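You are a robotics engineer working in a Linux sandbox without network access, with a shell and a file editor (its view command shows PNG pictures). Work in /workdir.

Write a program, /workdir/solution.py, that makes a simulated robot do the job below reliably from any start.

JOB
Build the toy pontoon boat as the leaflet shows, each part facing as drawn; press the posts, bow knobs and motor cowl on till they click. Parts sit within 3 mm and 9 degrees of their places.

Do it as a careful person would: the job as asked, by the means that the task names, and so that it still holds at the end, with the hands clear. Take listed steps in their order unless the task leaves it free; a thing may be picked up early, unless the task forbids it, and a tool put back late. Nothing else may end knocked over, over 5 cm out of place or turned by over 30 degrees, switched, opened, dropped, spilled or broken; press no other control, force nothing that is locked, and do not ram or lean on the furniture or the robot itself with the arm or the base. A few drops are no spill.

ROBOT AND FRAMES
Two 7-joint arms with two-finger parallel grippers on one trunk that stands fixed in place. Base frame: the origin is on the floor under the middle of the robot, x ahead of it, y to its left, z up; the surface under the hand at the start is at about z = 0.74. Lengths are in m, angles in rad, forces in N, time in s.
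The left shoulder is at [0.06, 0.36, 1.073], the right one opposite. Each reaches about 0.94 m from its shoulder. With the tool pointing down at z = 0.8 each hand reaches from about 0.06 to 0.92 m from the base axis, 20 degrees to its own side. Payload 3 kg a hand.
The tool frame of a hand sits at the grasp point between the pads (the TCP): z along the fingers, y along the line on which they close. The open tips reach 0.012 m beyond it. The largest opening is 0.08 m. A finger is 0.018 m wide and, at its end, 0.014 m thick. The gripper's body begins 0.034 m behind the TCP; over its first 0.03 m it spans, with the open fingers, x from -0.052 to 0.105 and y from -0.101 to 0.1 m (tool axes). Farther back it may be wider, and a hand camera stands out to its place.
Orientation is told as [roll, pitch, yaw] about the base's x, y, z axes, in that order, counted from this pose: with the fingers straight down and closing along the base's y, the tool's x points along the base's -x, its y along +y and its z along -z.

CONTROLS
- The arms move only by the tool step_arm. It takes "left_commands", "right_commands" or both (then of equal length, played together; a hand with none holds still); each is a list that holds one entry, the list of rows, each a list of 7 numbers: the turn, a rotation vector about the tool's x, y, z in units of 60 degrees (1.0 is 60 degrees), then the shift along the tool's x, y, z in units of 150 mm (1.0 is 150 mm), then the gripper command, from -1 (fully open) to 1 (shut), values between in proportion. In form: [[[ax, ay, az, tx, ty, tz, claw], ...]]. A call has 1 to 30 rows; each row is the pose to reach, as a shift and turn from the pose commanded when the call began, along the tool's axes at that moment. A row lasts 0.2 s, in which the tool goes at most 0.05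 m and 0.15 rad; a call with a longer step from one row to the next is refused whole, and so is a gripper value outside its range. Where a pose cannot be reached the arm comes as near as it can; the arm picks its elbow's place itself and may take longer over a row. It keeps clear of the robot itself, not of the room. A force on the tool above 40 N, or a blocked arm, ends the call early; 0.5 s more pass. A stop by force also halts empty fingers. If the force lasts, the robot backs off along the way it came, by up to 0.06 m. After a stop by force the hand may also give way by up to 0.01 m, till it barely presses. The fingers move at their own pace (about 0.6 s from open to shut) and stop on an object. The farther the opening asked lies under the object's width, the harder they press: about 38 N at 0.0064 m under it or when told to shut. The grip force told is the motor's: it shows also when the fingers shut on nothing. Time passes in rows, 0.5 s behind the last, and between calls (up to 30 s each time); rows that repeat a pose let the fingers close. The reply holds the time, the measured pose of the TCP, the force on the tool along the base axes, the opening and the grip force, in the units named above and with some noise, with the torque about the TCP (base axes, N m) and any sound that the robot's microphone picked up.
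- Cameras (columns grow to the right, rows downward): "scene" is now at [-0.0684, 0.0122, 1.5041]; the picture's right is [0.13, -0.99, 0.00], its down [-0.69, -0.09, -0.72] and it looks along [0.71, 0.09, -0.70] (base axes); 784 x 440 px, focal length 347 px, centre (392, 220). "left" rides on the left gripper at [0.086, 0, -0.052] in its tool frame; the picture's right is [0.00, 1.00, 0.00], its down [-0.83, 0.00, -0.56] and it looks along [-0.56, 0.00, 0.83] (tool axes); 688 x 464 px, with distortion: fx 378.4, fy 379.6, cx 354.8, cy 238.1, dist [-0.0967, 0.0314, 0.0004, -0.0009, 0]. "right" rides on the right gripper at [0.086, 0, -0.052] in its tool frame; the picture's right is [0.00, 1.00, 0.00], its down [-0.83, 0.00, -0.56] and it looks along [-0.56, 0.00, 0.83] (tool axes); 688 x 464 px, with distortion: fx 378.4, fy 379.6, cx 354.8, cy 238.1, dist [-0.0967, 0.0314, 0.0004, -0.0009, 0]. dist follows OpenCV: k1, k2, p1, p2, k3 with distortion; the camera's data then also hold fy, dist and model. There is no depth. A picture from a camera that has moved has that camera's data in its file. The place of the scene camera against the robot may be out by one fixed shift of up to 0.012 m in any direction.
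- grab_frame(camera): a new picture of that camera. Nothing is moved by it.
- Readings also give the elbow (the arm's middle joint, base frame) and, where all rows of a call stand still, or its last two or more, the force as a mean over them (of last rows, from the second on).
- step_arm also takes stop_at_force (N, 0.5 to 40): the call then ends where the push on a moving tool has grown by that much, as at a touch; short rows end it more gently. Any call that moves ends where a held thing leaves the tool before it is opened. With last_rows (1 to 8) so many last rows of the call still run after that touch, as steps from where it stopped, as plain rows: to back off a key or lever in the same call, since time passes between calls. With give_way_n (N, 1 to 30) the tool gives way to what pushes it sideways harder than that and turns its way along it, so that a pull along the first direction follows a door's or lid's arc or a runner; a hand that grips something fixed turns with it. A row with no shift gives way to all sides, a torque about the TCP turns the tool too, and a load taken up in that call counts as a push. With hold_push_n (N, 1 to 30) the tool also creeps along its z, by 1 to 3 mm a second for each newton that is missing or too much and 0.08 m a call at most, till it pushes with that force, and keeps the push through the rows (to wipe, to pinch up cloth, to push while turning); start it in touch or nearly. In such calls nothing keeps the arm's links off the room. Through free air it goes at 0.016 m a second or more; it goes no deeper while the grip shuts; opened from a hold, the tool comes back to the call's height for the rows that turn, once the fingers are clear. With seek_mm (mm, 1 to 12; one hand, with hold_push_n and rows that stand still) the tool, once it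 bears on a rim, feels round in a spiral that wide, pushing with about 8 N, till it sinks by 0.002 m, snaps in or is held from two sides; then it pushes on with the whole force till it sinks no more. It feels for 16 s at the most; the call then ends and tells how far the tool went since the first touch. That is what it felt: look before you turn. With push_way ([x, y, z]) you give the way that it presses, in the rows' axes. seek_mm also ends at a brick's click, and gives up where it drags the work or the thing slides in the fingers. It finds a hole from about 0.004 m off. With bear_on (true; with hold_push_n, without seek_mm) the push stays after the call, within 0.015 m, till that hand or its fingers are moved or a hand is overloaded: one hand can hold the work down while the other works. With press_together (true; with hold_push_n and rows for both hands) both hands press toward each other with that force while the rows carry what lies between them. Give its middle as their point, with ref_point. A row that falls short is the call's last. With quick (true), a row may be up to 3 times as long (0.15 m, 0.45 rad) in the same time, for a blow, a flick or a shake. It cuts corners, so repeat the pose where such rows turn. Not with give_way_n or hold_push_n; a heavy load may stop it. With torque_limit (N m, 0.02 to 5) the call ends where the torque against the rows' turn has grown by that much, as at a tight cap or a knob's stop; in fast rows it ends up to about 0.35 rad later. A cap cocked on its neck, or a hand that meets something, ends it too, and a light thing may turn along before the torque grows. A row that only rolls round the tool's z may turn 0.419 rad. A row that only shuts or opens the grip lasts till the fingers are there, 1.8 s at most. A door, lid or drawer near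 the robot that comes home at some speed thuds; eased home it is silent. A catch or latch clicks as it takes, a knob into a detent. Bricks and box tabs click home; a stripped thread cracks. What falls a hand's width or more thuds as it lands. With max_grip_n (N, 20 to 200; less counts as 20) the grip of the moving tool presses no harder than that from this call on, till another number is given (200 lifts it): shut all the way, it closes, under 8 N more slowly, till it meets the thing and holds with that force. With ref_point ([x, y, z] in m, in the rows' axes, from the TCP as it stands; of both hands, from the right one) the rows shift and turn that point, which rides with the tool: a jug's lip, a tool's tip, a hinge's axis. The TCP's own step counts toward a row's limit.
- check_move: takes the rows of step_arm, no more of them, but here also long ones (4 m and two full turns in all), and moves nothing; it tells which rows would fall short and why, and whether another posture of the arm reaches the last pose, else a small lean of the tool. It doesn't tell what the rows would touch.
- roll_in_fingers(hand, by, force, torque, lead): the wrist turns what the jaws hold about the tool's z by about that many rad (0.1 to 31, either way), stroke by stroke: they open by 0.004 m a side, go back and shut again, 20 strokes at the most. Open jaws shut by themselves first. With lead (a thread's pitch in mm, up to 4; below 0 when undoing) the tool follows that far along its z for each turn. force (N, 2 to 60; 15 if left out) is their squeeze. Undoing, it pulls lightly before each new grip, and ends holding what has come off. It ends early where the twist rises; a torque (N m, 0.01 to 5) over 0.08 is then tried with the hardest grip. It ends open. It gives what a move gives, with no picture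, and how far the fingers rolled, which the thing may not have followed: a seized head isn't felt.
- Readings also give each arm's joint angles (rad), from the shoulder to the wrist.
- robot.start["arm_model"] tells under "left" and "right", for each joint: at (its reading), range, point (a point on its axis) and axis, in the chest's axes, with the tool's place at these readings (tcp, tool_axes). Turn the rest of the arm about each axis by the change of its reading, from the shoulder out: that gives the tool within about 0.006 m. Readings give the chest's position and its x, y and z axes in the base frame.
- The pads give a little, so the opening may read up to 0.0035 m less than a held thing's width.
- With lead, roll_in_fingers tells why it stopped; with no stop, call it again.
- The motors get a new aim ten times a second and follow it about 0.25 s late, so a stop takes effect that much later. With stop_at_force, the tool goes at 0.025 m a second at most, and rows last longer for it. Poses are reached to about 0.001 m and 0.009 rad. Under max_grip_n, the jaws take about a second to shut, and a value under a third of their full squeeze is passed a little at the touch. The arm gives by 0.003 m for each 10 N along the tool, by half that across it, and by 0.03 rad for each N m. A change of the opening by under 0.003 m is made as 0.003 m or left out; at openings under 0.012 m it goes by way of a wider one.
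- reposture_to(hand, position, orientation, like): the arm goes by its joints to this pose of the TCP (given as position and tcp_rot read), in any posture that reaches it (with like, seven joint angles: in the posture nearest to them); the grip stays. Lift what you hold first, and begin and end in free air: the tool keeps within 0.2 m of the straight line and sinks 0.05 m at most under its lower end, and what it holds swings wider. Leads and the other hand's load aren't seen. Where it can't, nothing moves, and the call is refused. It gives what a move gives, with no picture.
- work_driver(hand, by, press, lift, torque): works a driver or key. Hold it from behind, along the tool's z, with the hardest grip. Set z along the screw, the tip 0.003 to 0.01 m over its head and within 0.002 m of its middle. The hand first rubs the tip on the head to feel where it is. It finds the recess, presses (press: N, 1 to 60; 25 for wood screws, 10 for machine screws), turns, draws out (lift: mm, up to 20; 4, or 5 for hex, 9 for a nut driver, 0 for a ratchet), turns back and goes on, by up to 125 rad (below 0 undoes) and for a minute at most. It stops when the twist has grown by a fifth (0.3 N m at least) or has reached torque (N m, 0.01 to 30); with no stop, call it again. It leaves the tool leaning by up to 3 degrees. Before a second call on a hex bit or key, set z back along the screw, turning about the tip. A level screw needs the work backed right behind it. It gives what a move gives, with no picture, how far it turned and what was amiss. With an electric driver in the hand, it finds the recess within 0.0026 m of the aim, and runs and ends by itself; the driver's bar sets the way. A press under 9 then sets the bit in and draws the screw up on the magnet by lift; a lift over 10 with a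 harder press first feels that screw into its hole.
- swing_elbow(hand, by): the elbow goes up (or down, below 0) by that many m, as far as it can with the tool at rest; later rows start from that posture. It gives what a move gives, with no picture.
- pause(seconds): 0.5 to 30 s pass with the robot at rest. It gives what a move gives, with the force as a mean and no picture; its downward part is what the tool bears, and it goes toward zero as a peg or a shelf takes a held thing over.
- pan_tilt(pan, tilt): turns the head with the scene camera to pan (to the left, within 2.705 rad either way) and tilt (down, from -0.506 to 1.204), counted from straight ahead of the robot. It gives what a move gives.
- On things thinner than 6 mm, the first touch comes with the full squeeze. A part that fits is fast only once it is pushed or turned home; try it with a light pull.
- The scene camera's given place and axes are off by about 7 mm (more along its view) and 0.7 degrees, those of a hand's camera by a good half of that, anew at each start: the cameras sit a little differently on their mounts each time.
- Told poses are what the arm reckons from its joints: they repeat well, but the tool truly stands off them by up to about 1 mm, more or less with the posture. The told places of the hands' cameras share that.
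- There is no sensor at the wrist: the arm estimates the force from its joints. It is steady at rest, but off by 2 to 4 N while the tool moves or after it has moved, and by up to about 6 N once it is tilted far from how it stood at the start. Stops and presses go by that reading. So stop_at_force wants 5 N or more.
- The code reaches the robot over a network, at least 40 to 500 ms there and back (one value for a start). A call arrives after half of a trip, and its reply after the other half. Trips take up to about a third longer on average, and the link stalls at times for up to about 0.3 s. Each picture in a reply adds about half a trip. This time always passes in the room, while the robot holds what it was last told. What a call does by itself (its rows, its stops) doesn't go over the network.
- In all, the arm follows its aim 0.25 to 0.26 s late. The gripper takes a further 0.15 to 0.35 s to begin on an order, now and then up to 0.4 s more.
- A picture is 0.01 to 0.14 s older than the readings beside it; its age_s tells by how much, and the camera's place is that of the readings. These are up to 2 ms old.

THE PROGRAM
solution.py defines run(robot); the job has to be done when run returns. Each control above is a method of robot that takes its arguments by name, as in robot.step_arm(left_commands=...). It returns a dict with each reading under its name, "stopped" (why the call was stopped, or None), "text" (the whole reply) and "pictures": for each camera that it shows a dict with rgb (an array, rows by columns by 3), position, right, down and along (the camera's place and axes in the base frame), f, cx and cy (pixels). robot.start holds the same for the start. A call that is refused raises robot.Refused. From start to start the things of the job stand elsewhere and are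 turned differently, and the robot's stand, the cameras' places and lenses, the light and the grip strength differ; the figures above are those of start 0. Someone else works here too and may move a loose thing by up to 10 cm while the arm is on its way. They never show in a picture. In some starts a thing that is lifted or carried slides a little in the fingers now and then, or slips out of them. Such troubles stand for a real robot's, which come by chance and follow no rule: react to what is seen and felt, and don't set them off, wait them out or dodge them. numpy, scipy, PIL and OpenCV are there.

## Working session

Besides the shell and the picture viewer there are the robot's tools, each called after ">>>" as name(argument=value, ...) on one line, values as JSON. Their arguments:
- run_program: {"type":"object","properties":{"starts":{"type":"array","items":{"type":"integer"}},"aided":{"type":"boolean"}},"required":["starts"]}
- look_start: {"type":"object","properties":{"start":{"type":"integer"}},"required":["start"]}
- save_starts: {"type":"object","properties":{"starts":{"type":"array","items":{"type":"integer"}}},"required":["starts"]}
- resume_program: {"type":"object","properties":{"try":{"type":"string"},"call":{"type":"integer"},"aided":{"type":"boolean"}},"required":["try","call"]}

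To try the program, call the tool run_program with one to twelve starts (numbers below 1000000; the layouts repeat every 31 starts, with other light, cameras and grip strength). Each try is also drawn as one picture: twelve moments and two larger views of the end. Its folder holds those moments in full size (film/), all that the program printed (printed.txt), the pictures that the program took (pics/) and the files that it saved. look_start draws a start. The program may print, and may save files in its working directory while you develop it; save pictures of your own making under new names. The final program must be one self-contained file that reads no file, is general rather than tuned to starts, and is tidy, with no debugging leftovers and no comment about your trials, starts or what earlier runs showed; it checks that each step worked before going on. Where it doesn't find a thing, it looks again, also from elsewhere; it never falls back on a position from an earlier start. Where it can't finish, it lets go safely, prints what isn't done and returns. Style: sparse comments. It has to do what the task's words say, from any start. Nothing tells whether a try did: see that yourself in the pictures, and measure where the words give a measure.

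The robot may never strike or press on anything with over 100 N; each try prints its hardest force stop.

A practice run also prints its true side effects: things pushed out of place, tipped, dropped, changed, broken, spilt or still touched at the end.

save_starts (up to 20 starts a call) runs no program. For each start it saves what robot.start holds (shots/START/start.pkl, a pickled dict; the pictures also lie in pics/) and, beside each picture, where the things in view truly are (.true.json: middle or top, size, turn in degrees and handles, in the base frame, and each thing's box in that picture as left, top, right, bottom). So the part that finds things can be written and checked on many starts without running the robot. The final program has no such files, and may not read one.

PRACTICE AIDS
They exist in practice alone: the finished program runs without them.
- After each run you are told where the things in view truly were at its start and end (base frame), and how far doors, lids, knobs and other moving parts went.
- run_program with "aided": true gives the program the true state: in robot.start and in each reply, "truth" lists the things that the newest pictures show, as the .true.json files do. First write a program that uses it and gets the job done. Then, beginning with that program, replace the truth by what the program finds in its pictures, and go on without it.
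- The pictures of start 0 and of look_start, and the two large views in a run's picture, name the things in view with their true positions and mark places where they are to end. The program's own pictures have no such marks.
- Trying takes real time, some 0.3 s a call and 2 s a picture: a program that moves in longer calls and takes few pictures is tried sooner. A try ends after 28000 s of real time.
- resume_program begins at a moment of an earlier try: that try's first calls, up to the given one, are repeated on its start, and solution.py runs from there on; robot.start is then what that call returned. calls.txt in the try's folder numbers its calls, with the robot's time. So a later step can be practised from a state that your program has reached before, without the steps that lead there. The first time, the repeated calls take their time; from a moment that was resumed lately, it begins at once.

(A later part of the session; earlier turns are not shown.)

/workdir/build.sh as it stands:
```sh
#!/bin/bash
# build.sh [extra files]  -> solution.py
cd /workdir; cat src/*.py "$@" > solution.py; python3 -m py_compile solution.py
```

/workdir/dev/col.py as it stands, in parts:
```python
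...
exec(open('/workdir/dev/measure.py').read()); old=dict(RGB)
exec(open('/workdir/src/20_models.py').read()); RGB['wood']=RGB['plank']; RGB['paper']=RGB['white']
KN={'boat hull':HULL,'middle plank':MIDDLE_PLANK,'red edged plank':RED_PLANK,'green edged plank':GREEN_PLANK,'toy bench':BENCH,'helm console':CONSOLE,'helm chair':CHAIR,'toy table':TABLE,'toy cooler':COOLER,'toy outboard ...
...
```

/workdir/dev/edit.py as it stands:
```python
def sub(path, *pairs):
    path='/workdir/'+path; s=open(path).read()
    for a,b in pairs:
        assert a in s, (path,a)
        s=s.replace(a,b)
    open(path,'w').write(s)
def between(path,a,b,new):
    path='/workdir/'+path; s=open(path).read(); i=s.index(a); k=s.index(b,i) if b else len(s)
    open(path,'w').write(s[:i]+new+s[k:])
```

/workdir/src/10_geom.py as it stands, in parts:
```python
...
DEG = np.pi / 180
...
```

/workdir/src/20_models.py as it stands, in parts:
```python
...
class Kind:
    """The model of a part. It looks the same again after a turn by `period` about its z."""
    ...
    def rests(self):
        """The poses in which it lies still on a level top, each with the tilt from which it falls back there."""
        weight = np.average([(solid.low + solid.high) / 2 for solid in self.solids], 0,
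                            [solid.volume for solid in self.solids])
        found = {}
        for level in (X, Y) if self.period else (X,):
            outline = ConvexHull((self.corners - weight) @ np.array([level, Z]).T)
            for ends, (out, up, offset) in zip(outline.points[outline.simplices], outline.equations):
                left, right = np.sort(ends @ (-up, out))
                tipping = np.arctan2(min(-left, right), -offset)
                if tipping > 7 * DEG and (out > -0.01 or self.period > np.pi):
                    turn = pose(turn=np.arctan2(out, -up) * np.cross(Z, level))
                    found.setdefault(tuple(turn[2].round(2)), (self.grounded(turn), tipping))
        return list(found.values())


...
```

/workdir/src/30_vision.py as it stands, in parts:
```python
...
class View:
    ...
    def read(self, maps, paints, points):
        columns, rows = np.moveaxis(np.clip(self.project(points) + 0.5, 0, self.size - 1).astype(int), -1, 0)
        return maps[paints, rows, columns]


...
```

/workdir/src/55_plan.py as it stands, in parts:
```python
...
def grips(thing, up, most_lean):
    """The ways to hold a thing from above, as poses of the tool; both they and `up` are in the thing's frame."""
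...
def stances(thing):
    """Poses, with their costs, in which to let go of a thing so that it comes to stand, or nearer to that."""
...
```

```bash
# ---------------------------------------------------------------- handling things

SURVEY = {  # place of the TCP, yaw and forward lean in degrees
    "left": [((0.62, 0.15, 1.06), 0, 22), ((0.60, 0.52, 1.04), 0, -5), ((0.64, 0.62, 1.02), 80, 0),
             *[((0.68, 0.30, 0.91), yaw, 0) for yaw in (80, -5, -90, -175)]],
    "right": [((0.64, -0.12, 1.04), 0, 22), ((0.60, -0.16, 1.0), 0, -12),
              *[((0.72, -0.17, 0.91), yaw, 0) for yaw in (-70, 15, 100, 185)]]}
HOVER = 0.09
CRUISE = 0.065
SNUG = (0.001, 0.001, 0, 0.005, 0.01, 0.02)
LOOSE = (0.005, 0.001, 0.005, 0.01, 0.2, 0.05)


class Hands:
    def __init__(self, robot):
        self.world = World()
        self.left, self.right = self.arms = Arm(robot, "left"), Arm(robot, "right")
        self.active = None

    def route(self, arm, goal):
        """The lowest way to a pose on which the hand and its load keep clear of all things."""
        points, boxes = cloud(self.world.known(arm.held)), [(np.vstack(hand_boxes(arm.opening)), np.eye(4))]
        if arm.held:
            boxes.append((np.array([[arm.held.kind.low, arm.held.kind.high]]), inverse(arm.grip.pose)))

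        def room(tool):
            return min(min(gap(part, tool @ seat, points), height(part, tool @ seat)) for part, seat in boxes)
        need, ends = min(room(arm.pose), room(goal)) - 0.002, (arm.pose, goal)
        lowest = max(end[2, 3] + CRUISE - height(part, end @ seat) for end in ends for part, seat in boxes)
        for top, back in itertools.product(np.arange(max(lowest, min(arm.pose[2, 3], goal[2, 3])), 1.15, 0.02), (0, 0.08)):
            stops = [arm.pose, *(shifted(end, (-back, 0, max(0, top - end[2, 3]))) for end in ends), goal]
            legs = [arm.way(a, b, step=0.03 if arm.held else 0.04) for a, b in zip(stops, stops[1:])]
            poses = [tool for leg in legs if leg for tool in leg + leg[-1:]]
            if all(arm.spare(tool) > 0 and room(tool) >= need for tool in poses):
                return poses
        raise Trouble("there is no free way for the arm")

    def travel(self, arm, goal):
        for _ in range(3):
            if arm.play(self.route(arm, goal)):
                return
        raise Trouble("the arm is held up")

    def park(self, arm):
        self.travel(arm, tool_pose((0.5, 0.6 * np.sign(arm.shoulder[1]), 1.03)))

    def use(self, arm):
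        """Leaves the table to one arm."""
        if arm is not self.active:
            self.active = None
            self.park(self.right if arm is self.left else self.left)
            self.active = arm

    def look_from(self, arm, place, yaw, lean=0):
        """A view from this pose, or from the nearest one on the way to the shoulder that the arm can take."""
        self.use(arm)
        tool = tool_pose(place, yaw * DEG, -lean * DEG * Y)
        while arm.spare(tool) < 0.02:
            tool = shifted(tool, 0.01 * unit((arm.shoulder - tool[:3, 3]) * (1, 1, 0)))
        while arm.strain(tool) == np.inf:
            tool = turned(tool, 0.2 * Z)
        if not arm.held:
            arm.opening = WIDE
        self.travel(arm, tool)
        return arm.view()

    def survey(self):
        for arm in self.arms:
            for lookout in SURVEY[arm.side]:
                self.world.take_in(self.look_from(arm, *lookout))
            arm.camera.calibrated = True

    def hunt(self, thing):
        """Looks for a thing around where it was, then all over the table; False if it is nowhere."""
        lookouts = [(arm, lookout, 0.65) for arm in self.arms for lookout in SURVEY[arm.side][:3]]
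        if thing.pose is not None:
            nearest = min(self.arms, key=lambda arm: np.linalg.norm(arm.shoulder - thing.middle))
            above = (*thing.middle[:2], LEVEL + 0.15 + thing.kind.radius)
            lookouts = [(nearest, (above, yaw), 0.22) for yaw in (0, 100, 180, -100)] + sorted(
                lookouts, key=lambda entry: entry[0] is not nearest)
        for arm, lookout, within in lookouts:
            view = self.look_from(arm, *lookout)
            self.world.update(view, thing, arm.held)
            if self.world.seek(view, thing, within) or not thing.fallen and self.world.seek(view, thing, within, toppled=True):
                thing.fallen |= not thing.upright
                return True
        thing.lost = False
        return False

    def find(self, *needed):
        """Hunts for the things that have gone from their places."""
        for thing in self.world.things:
            if (thing.lost or thing.pose is None and thing in needed) and not self.hunt(thing) and thing in needed:
                thing.lost = True
                raise Trouble(f"the {thing.kind.name} is nowhere to be seen")

    def pick(self, thing, plan):
        """Lifts a thing as planned; False if things have turned out otherwise."""
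        world, arm, grip, planned = self.world, plan.arm, plan.grip, thing.pose
        self.use(arm)
        arm.opening = plan.opening
        self.travel(arm, shifted(planned @ grip.pose, HOVER * Z))
        for above in (0.035, 0):
            world.sight(arm.view(), thing)
            cost, opening = access(arm, thing, thing.pose, grip, cloud(world.known(thing), thing.middle))
            if any(other.lost for other in world.things) or cost == np.inf or any(np.greater(apart(planned, thing.pose), (0.01, 0.2))):
                break
            arm.opening, tool = opening, thing.pose @ grip.pose
            arm.glide(shifted(tool, Z * (arm.pose[2, 3] - tool[2, 3])))
            if not arm.glide(shifted(tool, above * Z), step=0.02 if above else 0.005, stop_at_force=12):
                break
        else:
            if arm.take(thing, grip):
                thing.stand = None
                arm.glide(shifted(arm.pose, 0.015 * Z), step=0.005)
                return True
            arm.set_opening(opening)
        arm.glide(shifted(arm.pose, Z * max(0, (planned @ grip.pose)[2, 3] + HOVER - arm.pose[2, 3])))
        return False

    def look_held(self, arm):
        """A view in which the held thing's place in the fingers has been measured."""
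        view, thing = arm.view(), arm.held
        scene, expected = self.world.known(thing), thing.pose
        fit([view], thing, scene, SNUG, frame=view.tool)
        if not Verdict(view, thing, scene).good or any(np.greater(apart(expected, thing.pose), (0.002, 0.04))):
            tried = []
            for x, z, pitch in itertools.product((0, -0.006, 0.006), (0, -0.005, 0.006), (0, -0.25, 0.25)):
                thing.pose = view.tool @ pose((x, 0, z), pitch * Y) @ inverse(arm.grip.pose)
                fit([view], thing, scene, LOOSE, frame=view.tool)
                tried.append((Verdict(view, thing, scene), thing.pose))
            verdict, thing.pose = max(tried, key=lambda entry: entry[0].score)
            if not verdict.good:
                thing.pose, thing.fallen = expected, True
                raise Trouble(f"the {thing.kind.name} has shifted in the fingers")
        arm.grip = arm.grip._replace(pose=inverse(thing.pose) @ view.tool)
        return view

    def release(self, arm, by=0.008):
        arm.held = None
        arm.set_opening(float(arm.read("width")) + by)
        arm.glide(shifted(arm.pose, 0.01 * Z), step=0.005)
        arm.glide(shifted(arm.pose, 0.06 * Z))

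    def set_down(self, arm, goal):
        world, thing = self.world, arm.held
        self.travel(arm, shifted(goal @ arm.grip.pose, CRUISE * Z))
        world.update(self.look_held(arm), thing)
        points, tool = cloud(world.known(thing), goal[:3, 3]), goal @ arm.grip.pose
        if gap(np.array([[thing.kind.low, thing.kind.high]]), goal, points) < 0.002 or \
                access(arm, thing, goal, arm.grip, points)[0] == np.inf:
            raise Trouble(f"there is no room for the {thing.kind.name}")
        arm.glide(shifted(tool, CRUISE * Z))
        arm.glide(shifted(tool, -0.001 * Z), step=0.005, stop_at_force=8)
        self.release(arm, 0.008 if goal[2, 2] > 0.999 else 0.014)
        rest = max((rest for rest, _ in thing.kind.rests), key=lambda rest: rest[2, :3] @ goal[2, :3])
        thing.pose = pose((*goal[:2, 3], LEVEL), yaw_of(goal @ inverse(rest)) * Z) @ rest

    def open_spots(self, thing, arm, away_from=()):
        """Goals for a thing within easy reach of an arm, with room around them and not far from where it is."""
        spots = self.world.spots(thing.kind, np.arange(0, 360, 30) * DEG, [*self.world.known(thing), *away_from])
        costs = 6 - 3 * np.minimum(np.minimum(spots[:, 3], 0.09) / 0.05, reach_left(arm, spots) / 0.03)
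        costs += 3 * np.linalg.norm(spots[:, :2] - thing.middle[:2], axis=1)
        for other in away_from:
            costs += 50 * np.maximum(0, 0.2 - np.linalg.norm(spots[:, :2] - other.middle[:2], axis=1))
        goals = [(goal @ stance, cost + extra) for goal, cost in choice(spots, costs) for stance, extra in stances(thing)]
        return sorted(goals, key=lambda goal: goal[1])

    def move(self, thing, goals, **options):
        """Sets a thing down on one of the goals that `goals` gives for an arm; False if there is no way to."""
        for _ in range(5):
            self.find(thing)
            others = self.world.known(thing)
            plans = [plan_move(ways, thing, goals(arm), others, **options) for arm in self.arms
                     if (ways := ways_to_take([arm], thing, thing.pose, others))]
            plan = min([NO_PLAN, *plans], key=lambda plan: plan.cost)
            if plan is NO_PLAN:
                return False
            if self.pick(thing, plan):
                self.set_down(plan.arm, plan.goal)
                return True
        raise Trouble(f"the {thing.kind.name} can't be picked up")

    def set_aside(self, thing, away_from=()):
        """Stands a thing on an open spot, or else one that is in its way."""
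        world = self.world
        if self.move(thing, lambda arm: self.open_spots(thing, arm, away_from)):
            return
        fixed = [other for other in (world.leaflet, world.rack, world.boat, *away_from) if other in world.known(thing)]
        loose = [other for other in world.known(thing, *fixed) if np.linalg.norm(other.middle - thing.middle) < 0.3]
        clouds, options = [cloud([other]) for other in loose], []
        for way in ways_to_take(self.arms, thing, thing.pose, fixed)[:60]:
            blockers = [other for other, points in zip(loose, clouds)
                        if access(way.arm, thing, thing.pose, way.grip, points)[0] == np.inf]
            if blockers:
                options.append((way.cost + 2 * len(blockers), blockers))
        if not options:
            raise Trouble(f"there is no way to move the {thing.kind.name}")
        blockers = min(options, key=lambda option: option[0])[1]
        self.set_aside(min(blockers, key=lambda other: other.middle[0]), (*away_from, thing))

    def let_go(self):
        """Lowers whatever is held onto an open spot, also if its place in the fingers is in doubt."""
        for arm in self.arms:
            thing = arm.held
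            if thing:
                way = Plan(0, arm, arm.grip, None, None)
                plan = plan_move([way], thing, self.open_spots(thing, arm), self.world.known(thing))
                if plan is not NO_PLAN:
                    self.travel(arm, shifted(plan.goal @ arm.grip.pose, CRUISE * Z))
                fingers, _ = hand_boxes(arm.grip.width)
                arm.glide(shifted(arm.pose, (0.001 - height(fingers, arm.pose)) * Z), step=0.005, stop_at_force=7)
                self.release(arm, 0.014)
                thing.lost = True


# ---------------------------------------------------------------- the job

HOPS = np.array([(0, 0, 0), (1.3, 0, 0), (-1.3, 0, 0), (0, 1.1, 0), (0, -1.1, 0), (2.6, 0, 0), (-2.6, 0, 0)]) / 1000


class Job(Hands):
    def __init__(self, robot):
        super().__init__(robot)
        self.todo = list(STEPS)

    def yards(self, *ignored):
        """Goals for the hull at which the left arm reaches every seat."""
        world = self.world
        spots = world.spots(HULL, np.arange(0, 360, 5) * DEG, world.known(world.boat, *ignored))
        reach = reach_left(self.left, spots, np.array([step.seat[:3, 3] for step in STEPS]))
        return choice(spots, 4 - 3 * np.minimum(spots[:, 3] / 0.04, reach / 0.025) - 5 * np.minimum(reach, 0.06), 0.01)

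    def make_yard(self):
        """Brings the hull within the left arm's reach, after clearing a place for it."""
        world = self.world
        self.find(*world.things)
        loose = world.known(world.leaflet, world.rack, world.boat)
        for movable in ([], [thing for thing in loose if thing.kind is CANOPY], loose):
            yards = self.yards(*movable)
            if yards and yards[0][1] < 2.7:
                break
        yard = Thing(HULL, yards[0][0])
        for thing in movable:
            while gap(np.array([[HULL.low, HULL.high]]), yard.pose, cloud([thing]), 0.03) < 0.025:
                self.set_aside(thing, [yard])
        if not self.move(world.boat, lambda arm: self.yards()):
            raise Trouble("there is no way to move the hull")

    def seats(self, step):
        """The poses in which a part may be let go of on the boat."""
        return [(self.world.boat.pose @ shifted(step.seat, step.drop * Z) @ pose(turn=spin * Z), 0)
                for spin in np.arange(0, 6.28, step.kind.period or 30 * DEG)]

    def mounting(self, thing, place, step):
        """The plan to mount a thing that stands at `place`; its cost leaves out what the seat asks in any case."""
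        others, seats = self.world.known(thing), self.seats(step)
        for lean in range(0, 50, 10):
            at_seat = ways_to_take([self.left], thing, seats[0][0], others, lean)
            if at_seat:
                plan = plan_move(ways_to_take([self.left], thing, place, others, lean + 10), thing, seats, others)
                return plan._replace(cost=max(0, plan.cost - at_seat[0].cost))
        raise Trouble(f"the seat of the {thing.kind.name} is out of reach")

    def stage(self, thing, step):
        """Puts a thing on a free spot from which it can be mounted, or does something that leads there."""
        def goals(arm):
            spots = self.world.spots(thing.kind, np.arange(0, 360, 30) * DEG, self.world.known(thing))
            reach = np.minimum(reach_left(self.left, spots), reach_left(arm, spots) + 0.05)
            return choice(spots, 6 - 3 * np.minimum(np.minimum(spots[:, 3], 0.09) / 0.05, reach / 0.02))

        def onward(goal):
            cost = self.mounting(thing, goal, step).cost
            return cost if cost < 2 else np.inf
        if not (thing.upright and self.move(thing, goals, onward=onward)):
            self.set_aside(thing)

    def fetch(self, step):
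        """Picks up the part for a step with the left hand, and gives the plan to mount it."""
        world = self.world
        if step.kind is POST and not any(thing.kind is POST for thing in world.things):
            *rest, (_, stand) = world.rack.pieces
            world.rack.arrange(rest)
            world.things.append(Thing(POST, world.rack.pose @ stand))
            world.things[-1].stand = stand
        thing = min((thing for thing in world.known() if thing.kind is step.kind),
                    key=lambda thing: np.linalg.norm(thing.middle - self.left.shoulder))
        for _ in range(10):
            self.find(thing, world.boat)
            plan = self.mounting(thing, thing.pose, step) if thing.upright else NO_PLAN
            if plan.cost > 2.5:
                self.stage(thing, step)
            elif self.pick(thing, plan):
                return plan
        raise Trouble(f"the {step.kind.name} can't be picked up")

    def seat_in(self, view, step):
        """Where a view shows the seat of a step, going by the pieces that carry it."""
        world, boat = self.world, self.world.boat
        if not (world.confirm(view, boat) or world.seek(view, boat, 0.13, 0.2)):
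            boat.lost = True
            raise Trouble("the boat is not in sight")
        carrier = Stack("carrier", [piece for piece in boat.pieces if piece[0] is step.carrier])
        carrier.pose = boat.pose
        scene = world.known(boat) + [piece for piece in boat.members() if piece.kind is not step.carrier]
        fit([view], carrier, scene, (0.0005, 0.0005, 0, 0, 0, 0.003), (0.0015, 0.001))
        return carrier.pose @ step.seat

    def line_up(self, step, spin):
        """Brings the held part just above its pins; gives the tool's pose at which it is to be let go of."""
        arm, seat = self.left, self.world.boat.pose @ step.seat
        for above in (0.03, 0.003):
            for _ in range(4):
                tool = shifted(seat @ spin @ arm.grip.pose, step.drop * Z)
                hover = shifted(tool, (step.entry - step.drop + above) * Z)
                if np.linalg.norm((hover - arm.pose)[:2, 3]) > 0.01:
                    self.travel(arm, hover)
                else:
                    arm.glide(shifted(hover, Z * max(0, (arm.pose - hover)[2, 3])), hover, step=0.01)
                seat = self.seat_in(self.look_held(arm), step)
                aim = shifted(seat @ spin @ arm.grip.pose, step.drop * Z)
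                if all(np.less(apart(tool, aim), (0.004, 0.06))):
                    break
        return aim

    def insert(self, step, spin):
        """Lowers the held part onto its pins, trying a little aside if it comes to stand on them."""
        arm = self.left
        for hop in HOPS:
            tool = self.line_up(step, spin)
            tool = shifted(tool, (tool[:3, :3] @ hop) * (1, 1, 0))
            arm.glide(shifted(tool, Z * (arm.pose - tool)[2, 3]))
            arm.glide(shifted(tool, -0.004 * Z), step=0.001, stop_at_force=10)
            log("   down to %.1f" % (1e3 * (arm.measured()[2, 3] - tool[2, 3])), arm.read("ft_force"))
            if (arm.measured() - tool)[2, 3] < (0.0065 if step.clicks else 0.004):
                break
        else:
            raise Trouble(f"the {step.kind.name} doesn't go onto its pins")
        if step.clicks:
            arm.glide(shifted(tool, -0.014 * Z), step=0.001, stop_at_force=28)
            log("   pressed to %.1f" % (1e3 * (arm.measured()[2, 3] - tool[2, 3])), arm.read("ft_force"))

    def mount(self, step):
        plan = self.fetch(step)
        world, arm, thing = self.world, plan.arm, plan.arm.held
        self.insert(step, pose(turn=yaw_of(inverse(world.boat.pose @ step.seat) @ plan.goal) * Z))
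        self.release(arm)
        thing.pose = world.boat.pose @ step.seat
        self.check(arm, step, thing)
        world.things.remove(thing)
        world.boat.arrange(world.boat.pieces + [(step.kind, step.seat)])
        self.todo.remove(step)

    def check(self, arm, step, thing):
        view = arm.view()
        seat = thing.pose = self.seat_in(view, step)
        scene = self.world.known(thing)
        fit([view], thing, scene, (0.0005, 0.0005, 0.01, 0.02, 0.02, 0.1))
        verdict = Verdict(view, thing, scene)
        off = inverse(seat) @ thing.pose
        log("   check", off[:3, 3] * 1e3, turn_of(off) / DEG, _vs(verdict))

    def insist(self, action, *arguments):
        """Does something, starting it afresh a few times if it goes wrong."""
        for tries_left in reversed(range(6)):
            try:
                self.let_go()
                return action(*arguments)
            except Trouble as trouble:
                log("TROUBLE", trouble)
                if not tries_left:
                    raise

    def build(self):
        self.insist(self.survey)
        self.insist(self.make_yard)
        while self.todo:
            self.insist(self.mount, self.todo[0])
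        self.park(self.left)


def run(robot):
    job = Job(robot)
    try:
        job.build()
    except Trouble as trouble:
        print("not done:", trouble)
EOF
python3 - <<'EOF'
exec(open('/workdir/dev/edit.py').read())
sub('src/55_plan.py',('Step = namedtuple("Step", "kind seat carrier clicks")\n',''))
between('src/55_plan.py','def step(kind','DECK =','''class Step:
    """A part's seat on the boat: x runs to the bow, y to port.

    The pins meet the part `entry` above its seat, and it is let go of `drop` above it.
    """

    def __init__(self, kind, x, y, z, carrier, yaw=0, entry=9, drop=0, clicks=False):
        self.kind, self.carrier, self.entry, self.drop, self.clicks = kind, carrier, entry / 1000, drop / 1000, clicks
        self.seat = pose(np.array([x, y, z]) / 1000, yaw * DEG * Z)


''')
s=open('/workdir/src/55_plan.py').read().replace(' step(',' Step(').replace('[step(','[Step(').replace('''Step(MIDDLE_PLANK, 0, 0, 38, HULL), Step(RED_PLANK, 0, 50, 38, HULL), Step(GREEN_PLANK, 0, -50, 38, HULL),''','''Step(MIDDLE_PLANK, 0, 0, 38, HULL),
    Step(RED_PLANK, 0, 50, 38, HULL, entry=18, drop=7), Step(GREEN_PLANK, 0, -50, 38, HULL, entry=18, drop=7),''')
open('/workdir/src/55_plan.py','w').write(s)
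sub('dev/hooks.py',("t.stand and t.stand[1]) for t","t.stand, t.lost, t.fallen) for t"),("for name, p, pieces, stand in st['things']:","for name, p, pieces, stand, *flags in st['things']:"),
("        if stand is not None: t.stand = (POST, stand)\n","        t.stand = stand; t.lost, t.fallen = flags or (False, False)\n"),
("a.offset, a.grip, w.things","a.offset, a.grip and tuple(a.grip), w.things"),("= e, c, p, o, off, g, None","= e, c, p, o, off, g if not isinstance(g, tuple) else Grip(*g), None"),
("    _calls[0] = st['call']\n","    _calls[0] = st['call']; job.todo = STEPS[len(w.boat.pieces) - 1:]\n"),
("_g[0] = arm.grip\n","_g[0] = arm.grip.pose\n"),("inverse(arm.grip) @","inverse(arm.grip.pose) @"),
("'c%.2f p%.2f e%.2f f%.2f sh%.2f' % (vd.colour, vd.worst_paint, vd.edges, vd.fringe, vd.shown))","_vs(vd))"),
("class _Robot:","def _vs(v): return 'sh%.2f c%.2f p%.2f e%.2f f%.2f' % (v.shown, v.colour, v.worst_paint, v.edges, v.fringe) + ('' if v.good else ' BAD')\nclass _Robot:"),
("_wrap(Job, 'target', after=_at)","_wrap(Job, 'seat_in', after=_at)\n_wrap(Job, 'hunt', lambda job, t: log('HUNT', t.kind.name), lambda o, job, t: log('   hunted', o, t.pose is not None and (t.middle * 1e3).round(), t.pose is not None and t.pose[2, :3]))"),
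("log('   seat', seat[:3, 3] * 1e3, '%.2f' % (yaw_of(seat) / DEG),","log('   seat', seat[:3, 3] * 1e3, '%.2f' % (yaw_of(seat) / DEG), 'local', (seat - job.world.boat.pose @ step.seat)[:2, 3] * 1e3,"),
("'held off', held and (held.pose[:3, 3] - seat[:3, 3]) * 1e3, ",""))
EOF
cat > dev/t_plan.py <<'EOF'
exec(open('/workdir/dev/lib.py').read())
def fake(job,quiet=False):
    t0=time.time()
    def pick(thing,plan):
        if not quiet: print(f'  {thing.kind.name:18s}',plan.arm.side,'cost %.2f lean %.0f>%.0f open %.0f'%(plan.cost,*[np.linalg.norm(lean_of(p@plan.grip.pose))/DEG for p in (thing.pose,plan.goal)],plan.opening*1e3),plan.grip.pose[:3,3]*1e3,'to',plan.goal[:2,3],round(yaw_of(plan.goal)/DEG),'tilt %.0f'%(np.arccos(min(1,plan.goal[2,2]))/DEG),'t%.0f'%(time.time()-t0),flush=True)
        job.moves+=1
        a=plan.arm; a.held,a.grip=thing,plan.grip; a.pose=shifted(thing.pose@a.grip.pose,.015*Z); job.route(a,shifted(plan.goal@a.grip.pose,.065*Z)); return True
    def set_down(arm,goal):
        thing=arm.held; arm.held=None; rest=max((rest for rest,_ in thing.kind.rests),key=lambda rest:rest[2,:3]@goal[2,:3]); thing.pose=pose((*goal[:2,3],LEVEL),yaw_of(goal@inverse(rest))*Z)@rest
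    job.pick,job.set_down,job.moves=pick,set_down,0
def mount(job,st):
    w=job.world; p=job.fetch(st); w.things.remove(p.arm.held); p.arm.held=None; w.boat.arrange(w.boat.pieces+[(st.kind,st.seat)])
if sys.argv[0].endswith('t_plan.py'):
  for s in map(int,sys.argv[1:]):
    job=Job(FakeRobot(s)); job.world=w=loadworld(s); fake(job)
    try:
        job.make_yard()
        for st in STEPS: mount(job,st)
    except Trouble as e: print('TROUBLE',e)
EOF
cat > /tmp/t7.py <<'EOF'
exec(open('/workdir/dev/lib.py').read())
for k in HOLDS: print(k.name,[(r[2,:3].round(2).tolist(),round(t/DEG)) for r,t in k.rests])
EOF
timeout 60 python3 /tmp/t7.py; timeout 200 python3 dev/t_plan.py 6 | cut -c1-130
```

```text
hull [([0.0, 0.0, 1.0], 81), ([-0.0, 0.0, -1.0], 71)]
middle plank [([0.0, 0.0, 1.0], 88), ([0.0, 0.0, -1.0], 78), ([0.0, 1.0, 0.0], 10), ([0.0, -1.0, 0.0], 10), ([0.0, 0.4, -0.92], 7), ([-0.0, -0.4, -0.92], 7)]
red edged plank [([0.0, 0.0, 1.0], 88), ([0.0, 0.0, -1.0], 81), ([0.0, 1.0, 0.0], 10), ([0.0, -1.0, 0.0], 10), ([0.0, 0.35, -0.94], 19)]
green edged plank [([0.0, 0.0, 1.0], 88), ([0.0, 0.0, -1.0], 81), ([0.0, -1.0, 0.0], 10), ([0.0, 1.0, 0.0], 10)]
cooler [([-1.0, 0.0, 0.03], 30), ([0.0, 0.0, 1.0], 52), ([-0.0, 0.0, -1.0], 50), ([0.0, -1.0, 0.03], 40)]
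toy table [([-0.98, 0.0, 0.2], 25), ([0.0, 0.0, 1.0], 29), ([0.0, 0.0, -1.0], 49)]
bench [([-0.0, 0.0, -1.0], 54), ([0.0, 0.0, 1.0], 69), ([0.0, 0.55, -0.83], 43)]
helm chair [([1.0, 0.0, 0.0], 37), ([-1.0, 0.0, 0.0], 15), ([-0.79, 0.0, -0.62], 21), ([0.0, 0.0, 1.0], 32), ([0.0, 1.0, 0.0], 30), ([0.0, -1.0, 0.0], 30), ([-0.0, -0.0, -1.0], 20)]
helm console [([0.0, 0.0, 1.0], 28), ([0.43, 0.0, -0.9], 16), ([-1.0, 0.0, 0.0], 51), ([1.0, 0.0, 0.0], 9), ([-0.0, -0.0, -1.0], 32), ([0.0, 1.0, 0.0], 41), ([0.0, -1.0, 0.0], 41)]
outboard [([-1.0, 0.0, 0.05], 48), ([0.0, 0.0, 1.0], 29), ([1.0, 0.0, -0.01], 34), ([0.0, 0.99, 0.1], 52), ([0.0, -0.99, 0.1], 52)]
motor cowl [([0.0, 0.0, 1.0], 52), ([-1.0, 0.0, 0.0], 16), ([0.0, 0.0, -1.0], 34)]
red bow knob [([0.0, 0.0, 1.0], 41), ([-1.0, 0.0, 0.0], 34), ([0.0, 0.0, -1.0], 25), ([-0.55, 0.0, -0.83], 8)]
green bow knob [([0.0, 0.0, 1.0], 41), ([-1.0, 0.0, 0.0], 34), ([0.0, 0.0, -1.0], 25), ([-0.55, 0.0, -0.83], 8)]
post [([0.0, 0.0, 1.0], 10), ([-1.0, 0.0, 0.0], 80)]
canopy [([0.0, 0.0, 1.0], 86), ([-0.0, 0.0, -1.0], 75)]
  canopy             left cost 5.84 lean 0>0 open 40 [ 0.  0. 20.] to [0.58  0.615] 0 tilt 0 t1
  hull               left cost 1.38 lean 10>10 open 34 [-7.     0.    39.381] to [0.695 0.26 ] -5 tilt 0 t2
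  middle plank       left cost 1.13 lean 0>0 open 65 [50.  0. 15.] to [0.695 0.26 ] -5 tilt 0 t3
  red edged plank    left cost 0.27 lean 0>0 open 65 [ 0.  0. 15.] to [0.699 0.31 ] -5 tilt 0 t3
  green edged plank  left cost 0.00 lean 0>0 open 65 [ 0.  0. 15.] to [0.691 0.21 ] -5 tilt 0 t3
  cooler             right cost 1.17 lean 0>0 open 33 [ 0.  0. 25.] to [ 0.555 -0.135] 0 tilt 0 t5
  cooler             left cost 0.00 lean 0>0 open 49 [ 0.  0. 19.] to [0.615 0.267] -5 tilt 0 t5
  toy table          right cost 0.61 lean 0>0 open 48 [ 0.  0. 28.] to [ 0.55  -0.125] -60 tilt 0 t8
  toy table          left cost 0.00 lean 0>0 open 48 [ 0.  0. 28.] to [0.753 0.255] -5 tilt 0 t9
  bench              left cost 0.17 lean 0>0 open 25 [ 0.  12.5 31. ] to [0.64  0.317] -5 tilt 0 t9
  bench              right cost 1.21 lean 0>0 open 25 [ 0.  12.5 31. ] to [ 0.565 -0.115] 150 tilt 0 t11
  bench              left cost 0.00 lean 0>0 open 25 [ 0.  12.5 31. ] to [0.757 0.307] -5 tilt 0 t11
  bench              right cost 3.46 lean 30>30 open 80 [ 0.     0.    17.892] to [0.755 0.045] -60 tilt 0 t12
  bench              left cost 0.00 lean 0>0 open 25 [ 0.  12.5 31. ] to [0.748 0.203] 175 tilt 0 t12
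  helm chair         right cost 1.20 lean 0>0 open 23 [-8.5  0.  35. ] to [ 0.56 -0.13] -120 tilt 0 t13
  helm chair         left cost 0.00 lean 0>0 open 23 [-8.5  0.  35. ] to [0.612 0.219] -5 tilt 0 t13
  helm console       right cost 2.71 lean 20>20 open 41 [-1.5    0.    29.354] to [ 0.565 -0.13 ] -90 tilt 0 t22
  helm console       left cost 0.11 lean 0>0 open 48 [ 0.  0. 25.] to [0.657 0.215] -5 tilt 0 t23
  outboard           right cost 0.60 lean 0>0 open 46 [ 0.  0. 43.] to [ 0.56 -0.13] 120 tilt 0 t25
  outboard           left cost 0.00 lean 0>0 open 46 [ 0.  0. 43.] to [0.533 0.274] -5 tilt 0 t25
  green bow knob     left cost 1.32 lean 10>10 open 31 [ 0.     0.    15.381] to [0.803 0.192] 55 tilt 0 t26
  red bow knob       right cost 0.63 lean 0>0 open 31 [ 0.  0. 14.] to [ 0.545 -0.135] 90 tilt 0 t31
  red bow knob       left cost 0.03 lean 0>0 open 31 [ 0.  0. 14.] to [0.813 0.308] -65 tilt 0 t32
  motor cowl         left cost 0.35 lean 10>10 open 47 [ 0.     0.    15.881] to [0.533 0.274] -5 tilt 0 t32
  post               left cost 0.02 lean 0>0 open 29 [ 0.  0. 65.] to [0.577 0.212] 25 tilt 0 t32
  post               left cost 0.02 lean 0>0 open 29 [ 0.  0. 65.] to [0.587 0.328] -5 tilt 0 t33
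  post               left cost 0.02 lean 0>0 open 29 [ 0.  0. 65.] to [0.683 0.203] 25 tilt 0 t33
  post               left cost 0.02 lean 0>0 open 29 [ 0.  0. 65.] to [0.693 0.318] -5 tilt 0 t33
  canopy             left cost 0.00 lean 0>0 open 40 [ 0.  0. 20.] to [0.635 0.265] -5 tilt 0 t34
```

```bash
cd /workdir && python3 - <<'EOF'
exec(open('/workdir/dev/edit.py').read())
sub('src/20_models.py',('''                left, right = np.sort(ends @ (-up, out))
                tipping = np.arctan2(min(-left, right), -offset)
                if tipping > 7 * DEG and (out''','''                foot = outline.points[outline.points @ (out, up) + offset > -0.001] @ (-up, out)
                tipping = np.arctan2(min(-foot.min(), foot.max()), -offset)
                if np.prod(ends @ (-up, out)) < 0 and tipping > 9 * DEG and (out'''),('tuple(turn[2].round(2))','tuple((3 * turn[2]).round())'))
EOF
timeout 60 python3 /tmp/t7.py | sed -n '5,20p' | cut -c1-230; ./build.sh dev/hooks.py
```

```text
cooler [([-1.0, 0.0, 0.03], 37), ([0.0, 0.0, 1.0], 52), ([-0.0, 0.0, -1.0], 52), ([0.0, -1.0, 0.03], 48)]
toy table [([-0.98, 0.0, 0.2], 25), ([0.0, 0.0, 1.0], 29), ([0.0, 0.0, -1.0], 49)]
bench [([-0.0, 0.0, -1.0], 55), ([1.0, 0.0, 0.05], 17), ([-1.0, 0.0, 0.05], 17), ([0.0, 0.0, 1.0], 69), ([0.0, 1.0, 0.05], 16), ([0.0, -1.0, 0.05], 38), ([0.0, 0.55, -0.83], 46)]
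helm chair [([1.0, 0.0, 0.0], 56), ([-1.0, 0.0, 0.0], 18), ([-0.79, 0.0, -0.62], 23), ([0.0, 0.0, 1.0], 34), ([0.0, 1.0, 0.0], 48), ([0.0, -1.0, 0.0], 48), ([-0.0, -0.0, -1.0], 24)]
helm console [([0.0, 0.0, 1.0], 28), ([0.43, 0.0, -0.9], 16), ([-1.0, 0.0, 0.0], 54), ([0.99, 0.0, 0.16], 18), ([-0.0, -0.0, -1.0], 32), ([0.0, 1.0, 0.0], 52), ([0.0, -1.0, 0.0], 52)]
outboard [([-1.0, 0.0, 0.05], 58), ([0.0, 0.0, 1.0], 29), ([1.0, 0.0, -0.01], 55), ([0.0, 0.99, 0.1], 59), ([0.0, -0.99, 0.1], 59)]
motor cowl [([0.0, 0.0, 1.0], 52), ([-1.0, 0.0, 0.0], 16), ([0.0, 0.0, -1.0], 34)]
red bow knob [([0.0, 0.0, 1.0], 41), ([-1.0, 0.0, 0.0], 34), ([0.0, 0.0, -1.0], 25), ([-0.55, 0.0, -0.83], 9)]
green bow knob [([0.0, 0.0, 1.0], 41), ([-1.0, 0.0, 0.0], 34), ([0.0, 0.0, -1.0], 25), ([-0.55, 0.0, -0.83], 9)]
post [([0.0, 0.0, 1.0], 10), ([-1.0, 0.0, 0.0], 80)]
canopy [([0.0, 0.0, 1.0], 86), ([-0.0, 0.0, -1.0], 75)]
```

>>> run_program(starts=[0])

```text
start 0: the program ran to its end; ended at 1469 s after 747 calls; force stops 1, the hardest at 40 N; side effects: none; picture: runs/014_start0/film.png
truly, at the start (base frame, m): boat hull middle [0.82, 0.175, 0.768], turned -95.0 degrees; middle plank middle [0.706, 0.401, 0.749], turned -4.0 degrees; red edged plank middle [0.765, 0.621, 0.749], turned 7.0 degrees; green edged plank middle [0.731, 0.481, 0.749], turned 2.0 degrees; toy bench middle [0.652, -0.12, 0.757], turned -54.0 degrees; toy bench middle [0.773, -0.064, 0.757], turned -87.0 degrees; toy bench middle [0.832, -0.127, 0.757], turned -89.0 degrees; helm console middle [0.887, -0.141, 0.763], turned -104.0 degrees; helm chair middle [0.719, -0.125, 0.761], turned -59.0 degrees; toy table middle [0.675, -0.205, 0.756], turned -92.0 degrees; toy cooler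 middle [0.87, -0.242, 0.752], turned -52.0 degrees; toy outboard middle [0.78, -0.279, 0.768], turned -99.0 degrees; boat canopy middle [0.646, 0.255, 0.75], turned 8.0 degrees; motor cowl middle [0.791, -0.219, 0.752], turned -56.0 degrees; red bow knob middle [0.573, -0.129, 0.748], turned -122.0 degrees; green bow knob middle [0.558, -0.07, 0.748], turned -73.0 degrees
truly, at the end (base frame, m): boat hull middle [0.685, 0.266, 0.768], turned -5.0 degrees; middle plank middle [0.694, 0.265, 0.787], turned -5.0 degrees; red edged plank middle [0.698, 0.314, 0.787], turned -5.0 degrees; green edged plank middle [0.688, 0.215, 0.787], turned -5.0 degrees; toy bench middle [0.638, 0.322, 0.804], turned -5.0 degrees; toy bench middle [0.756, 0.311, 0.804], turned -5.0 degrees; toy bench middle [0.746, 0.208, 0.804], turned 175.0 degrees; helm console middle [0.653, 0.221, 0.81], turned -5.0 degrees; helm chair middle [0.61, 0.225, 0.808], turned -5.0 degrees; toy table middle [0.751, 0.26, 0.803], turned -95.0 degrees; toy cooler middle [0.614, 0.272, 0.799], turned 176.0 degrees; toy outboard middle [0.53, 0.279, 0.78], turned -5.0 degrees; boat canopy middle [0.633, 0.271, 0.873], turned -5.0 degrees; motor cowl middle [0.531, 0.279, 0.811], turned -62.0 degrees; red bow knob middle [0.811, 0.312, 0.797], turned -118.0 degrees; green bow knob middle [0.801, 0.197, 0.796], turned -75.0 degrees
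```

```bash
cd /workdir; sed -n '/STEP 3/,$p' runs/014_start0/log.txt | grep -v "view\|  seat \|picked True\|as muc \[\]$" | awk '!/in hand/ || /BAD/' | cut -c1-150
```

```text
[152] STEP 3 cooler
[152] pick outboard right at [ 781. -279.  740.] yaw -99 cost 1.04 lean 0 open 46 grip [ 0.  0. 43.] to [ 785. -425.  740.] -120
[169] pick cooler right at [ 870. -242.  740.] yaw 128 cost 2.00 lean 20 open 49 grip [ 0.    0.   21.35] to [535.  55. 740.] 90
[186] pick cooler left at [535.  55. 740.] yaw 90 cost 0.00 lean 0 open 49 grip [ 0.  0. 19.] to [613. 273. 787.] -5
[202]    down to 0.7 [ 0.8 -1.6  1.9]
[206]    check [0.28 0.27 1.47] [-0.73  0.08 -0.56] sh1.00 c0.74 p0.67 e0.98 f0.99
[206] STEP 4 toy table
[206] pick toy table right at [ 676. -204.  740.] yaw -1 cost 1.20 lean 0 open 48 grip [ 0.  0. 28.] to [540. 105. 740.] 30
[223] pick toy table left at [540. 105. 740.] yaw 30 cost 0.00 lean 0 open 48 grip [ 0.  0. 28.] to [749. 259. 787.] -5
[239]    down to 0.5 [-0.7 -0.6  6.8]
[243]    check [0.08 0.21 0.63] [-0.01 -0.68  0.  ] sh1.00 c0.99 p0.94 e0.97 f0.99
[243] STEP 5 bench
[243] pick bench left at [ 652. -119.  740.] yaw -54 cost 0.00 lean 0 open 25 grip [ 0.  12.5 31. ] to [636. 323. 787.] -5
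[259]     step_arm stopped in row 6 (left hand): the force on the tool changed by as much []
[259]    down to 11.9 [ 2.   0.  -2.7]
[267]    down to 1.2 [ 2.2 -0.2 -0.4]
[271]    check [-0.34  0.05  1.33] [0.06 0.09 0.02] sh1.00 c0.73 p0.24 e0.98 f0.91
[271] STEP 6 bench
[271] pick bench right at [774. -62. 740.] yaw -87 cost 2.29 lean 0 open 25 grip [ 0.  12.5 31. ] to [ 565. -220.  740.] 0
[285]     step_arm stopped in row 14 (right hand): the force on the tool changed by as mu []
[288] pick bench left at [ 565. -220.  740.] yaw 0 cost 0.00 lean 0 open 25 grip [ 0.  12.5 31. ] to [754. 313. 787.] -5
[306]    down to 0.1 [-3.2  1.   8.2]
[310]    check [-0.62 -0.15  0.63] [-0.18 -0.41  0.54] sh1.00 c0.83 p0.48 e0.98 f0.90
[310] STEP 7 bench
[310] pick bench right at [ 832. -127.  740.] yaw -89 cost 3.05 lean 10 open 80 grip [ 0.    0.   16.38] to [540.  70. 740.] 90
[329] pick bench left at [540.  70. 740.] yaw 90 cost 0.00 lean 0 open 25 grip [ 0.  12.5 31. ] to [745. 209. 787.] 175
[345]    down to 0.2 [2.8 1.  1.4]
[349]    check [ 0.76 -0.19  0.9 ] [-0.31  0.49 -0.42] sh1.00 c0.84 p0.41 e0.97 f0.90
[349] STEP 8 helm chair
[349] pick helm chair left at [ 720. -125.  740.] yaw -60 cost 2.43 lean 10 open 42 grip [-3.    0.   18.38] to [610. 225. 787.] -5
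[360] TROUBLE the helm chair has shifted in the fingers
[365] STEP 8 helm chair
[365] HUNT helm chair
[367]    hunted True [610. 451. 761.] [0. 0. 1.]
[367] pick helm chair left at [610. 451. 740.] yaw -90 cost 0.30 lean 0 open 23 grip [-8.5  0.  35. ] to [609. 226. 787.] -5
[382]    down to 0.4 [ 1.7  0.4 -0.5]
[386]    check [ 0.06 -0.19  0.73] [-0.81  0.2   0.4 ] sh1.00 c0.81 p0.81 e0.95 f0.96
[386] STEP 9 helm console
[386] pick helm console right at [ 888. -142.  740.] yaw -104 cost 4.28 lean 30 open 41 grip [-1.5   0.   29.89] to [535.  90. 740.] 180
[405] pick helm console left at [535.  90. 740.] yaw 180 cost 0.11 lean 0 open 48 grip [ 0.  0. 25.] to [654. 222. 787.] -5
[422]    down to 1.9 [ 3.3  0.6 -1.8]
[426]    check [-0.5   0.42  1.32] [-0.03  0.3   0.16] sh1.00 c0.71 p0.61 e0.87 f0.87
[426] STEP 10 outboard
[426] pick outboard right at [ 785. -425.  740.] yaw -120 cost 1.20 lean 0 open 46 grip [ 0.  0. 43.] to [540. 105. 740.] 120
[445] pick outboard left at [540. 105. 740.] yaw 120 cost 0.00 lean 0 open 46 grip [ 0.  0. 43.] to [529. 281. 752.] -5
[457] TROUBLE the outboard has shifted in the fingers
[462] STEP 10 outboard
[462] HUNT outboard
[464]    hunted True [545. 464. 768.] [0. 0. 1.]
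[464] pick outboard left at [545. 464. 740.] yaw 89 cost 0.00 lean 0 open 46 grip [ 0.  0. 43.] to [530. 281. 752.] -5
[479]    down to 1.0 [ 2.  -1.5 -0.3]
[483]    check [-0.67  0.22  0.86] [-0.23 -0.23  0.26] sh1.00 c0.92 p0.87 e0.83 f0.76
[483] STEP 11 green bow knob
[483] pick green bow knob left at [559. -68. 740.] yaw 2 cost 0.03 lean 0 open 31 grip [ 0.  0. 14.] to [799. 198. 787.] -5
[500]    down to 0.5 [-0.6  0.   6.4]
[501]     step_arm  ['heard: snap']
[501]    pressed to -0.8 [-3.9  0.3 19.1]
[505]    check [-0.26 -0.26  1.03] [0.   0.51 0.  ] sh0.91 c0.89 p0.90 e0.92 f0.96
[505] STEP 12 red bow knob
[505] pick red bow knob left at [ 574. -128.  740.] yaw 1 cost 0.03 lean 0 open 31 grip [ 0.  0. 14.] to [811. 314. 787.] -5
[521]    down to 0.8 [ 2.6 -1.6  8.2]
[522]    pressed to -1.1 [-0.2 -0.2 22.2]
[526]    check [-0.42 -0.24  1.81] [-0.2  0.6  0. ] sh0.96 c0.99 p0.99 e0.93 f0.88
[526] STEP 13 motor cowl
[526] pick motor cowl right at [ 793. -218.  740.] yaw 5 cost 0.60 lean 0 open 47 grip [ 0.   0.  14.5] to [ 640. -125.  740.] -30
[543] pick motor cowl left at [ 640. -125.  740.] yaw -30 cost 0.00 lean 0 open 47 grip [ 0.   0.  14.5] to [530. 281. 799.] -5
[556] TROUBLE the motor cowl has shifted in the fingers
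[558]     step_arm stopped in row 14 (left hand): the force on the tool passed its limit  []
[561] STEP 13 motor cowl
[561] HUNT motor cowl
[563]    hunted True [545. 459. 752.] [0. 0. 1.]
[563] pick motor cowl left at [545. 459. 740.] yaw 0 cost 0.00 lean 0 open 47 grip [ 0.   0.  14.5] to [530. 281. 799.] -5
[574] TROUBLE the boat is not in sight
[579] STEP 13 motor cowl
[579] HUNT hull
[583]    hunted True [683. 267. 786.] [0. 0. 1.]
[583] HUNT motor cowl
[585]    hunted True [545. 462. 752.] [0. 0. 1.]
[585] pick motor cowl left at [545. 462. 740.] yaw 0 cost 0.00 lean 0 open 47 grip [ 0.   0.  14.5] to [529. 281. 799.] -5
[600]    down to 1.1 [ 1.1 -0.1 -2.7]
[601]     step_arm stopped in row 15 (left hand): the force on the tool changed by as muc ['heard: snap']
[601]    pressed to -1.9 [ 1.8 -1.7  1.1]
[605]    check [-0.2  -0.13  0.28] [-0.17  0.09 -0.  ] sh1.00 c0.69 p0.69 e0.91 f0.73
[605] STEP 14 post
[605] pick post left at [662. 139. 748.] yaw 84 cost 0.02 lean 0 open 29 grip [ 0.  0. 65.] to [574. 219. 787.] 25
[617] TROUBLE the post has shifted in the fingers
[622] STEP 14 post
[622] HUNT post
[624]    hunted True [538. 111. 782.] [0. 0. 1.]
[624] pick post left at [538. 111. 740.] yaw 0 cost 0.02 lean 0 open 29 grip [ 0.  0. 65.] to [574. 219. 787.] -5
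[639]    down to 2.0 [ 1.3 -1.1 -1.4]
[640]     step_arm stopped in row 13 (left hand): the force on the tool changed by as muc ['heard: snap']
[640]    pressed to 0.9 [ 0.8 -1.8  1.1]
[644]    check [-0.19  0.06  0.87] [ 0.04 -0.14  0.  ] sh1.00 c0.83 p0.70 e0.94 f0.92
[644] STEP 15 post
[644] pick post left at [657.  93. 748.] yaw 84 cost 0.02 lean 0 open 29 grip [ 0.  0. 65.] to [585. 334. 787.] 55
[659]    down to 1.7 [ 0.7  0.9 -1.8]
[660]     step_arm stopped in row 14 (left hand): the force on the tool changed by as muc ['heard: snap']
[660]    pressed to 0.4 [ 1.2  2.4 -0.2]
[664]    check [-2.2  -0.46  2.1 ] [-1.2   2.38  0.  ] sh1.00 c0.71 p0.64 e0.94 f0.58
[664] STEP 16 post
[664] pick post left at [652.  47. 748.] yaw 84 cost 0.02 lean 0 open 29 grip [ 0.  0. 65.] to [680. 209. 787.] 25
[679]    down to 1.5 [-0.7  0.9  7.4]
[680]     step_arm  ['heard: snap']
[680]    pressed to -0.1 [-4.6  2.5 23.6]
[684]    check [ 0.02 -0.07  0.72] [ 0.04  0.06 -0.  ] sh1.00 c0.77 p0.73 e0.96 f0.87
[684] STEP 17 post
[684] pick post left at [647.   2. 748.] yaw 84 cost 0.02 lean 0 open 29 grip [ 0.  0. 65.] to [692. 324. 787.] -5
[701]     step_arm stopped in row 17 (left hand): the force on the tool changed by as muc ['heard: snap']
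[701]    down to 0.1 [ 1.1  1.  -3.1]
[702]    pressed to 0.2 [1.1 0.4 2.2]
[706]    check [-0.22  0.03  0.91] [ 0.26 -0.16  0.  ] sh1.00 c0.89 p0.88 e0.97 f0.98
[706] STEP 18 canopy
[706] pick canopy right at [ 605. -375.  740.] yaw 90 cost 0.60 lean 0 open 40 grip [ 0.  0. 20.] to [ 600. -180.  740.] 180
[720]     step_arm stopped in row 14 (right hand): the force on the tool changed by as mu []
[723] pick canopy left at [ 600. -180.  740.] yaw 180 cost 0.00 lean 0 open 40 grip [ 0.  0. 20.] to [634. 271. 862.] -5
[742]    down to -0.0 [ 3.  -0.3 -1.8]
[746]    check [0.14 0.41 0.26] [ 0.13 -0.01 -0.11] sh0.94 c0.76 p0.20 e0.91 f0.75
```

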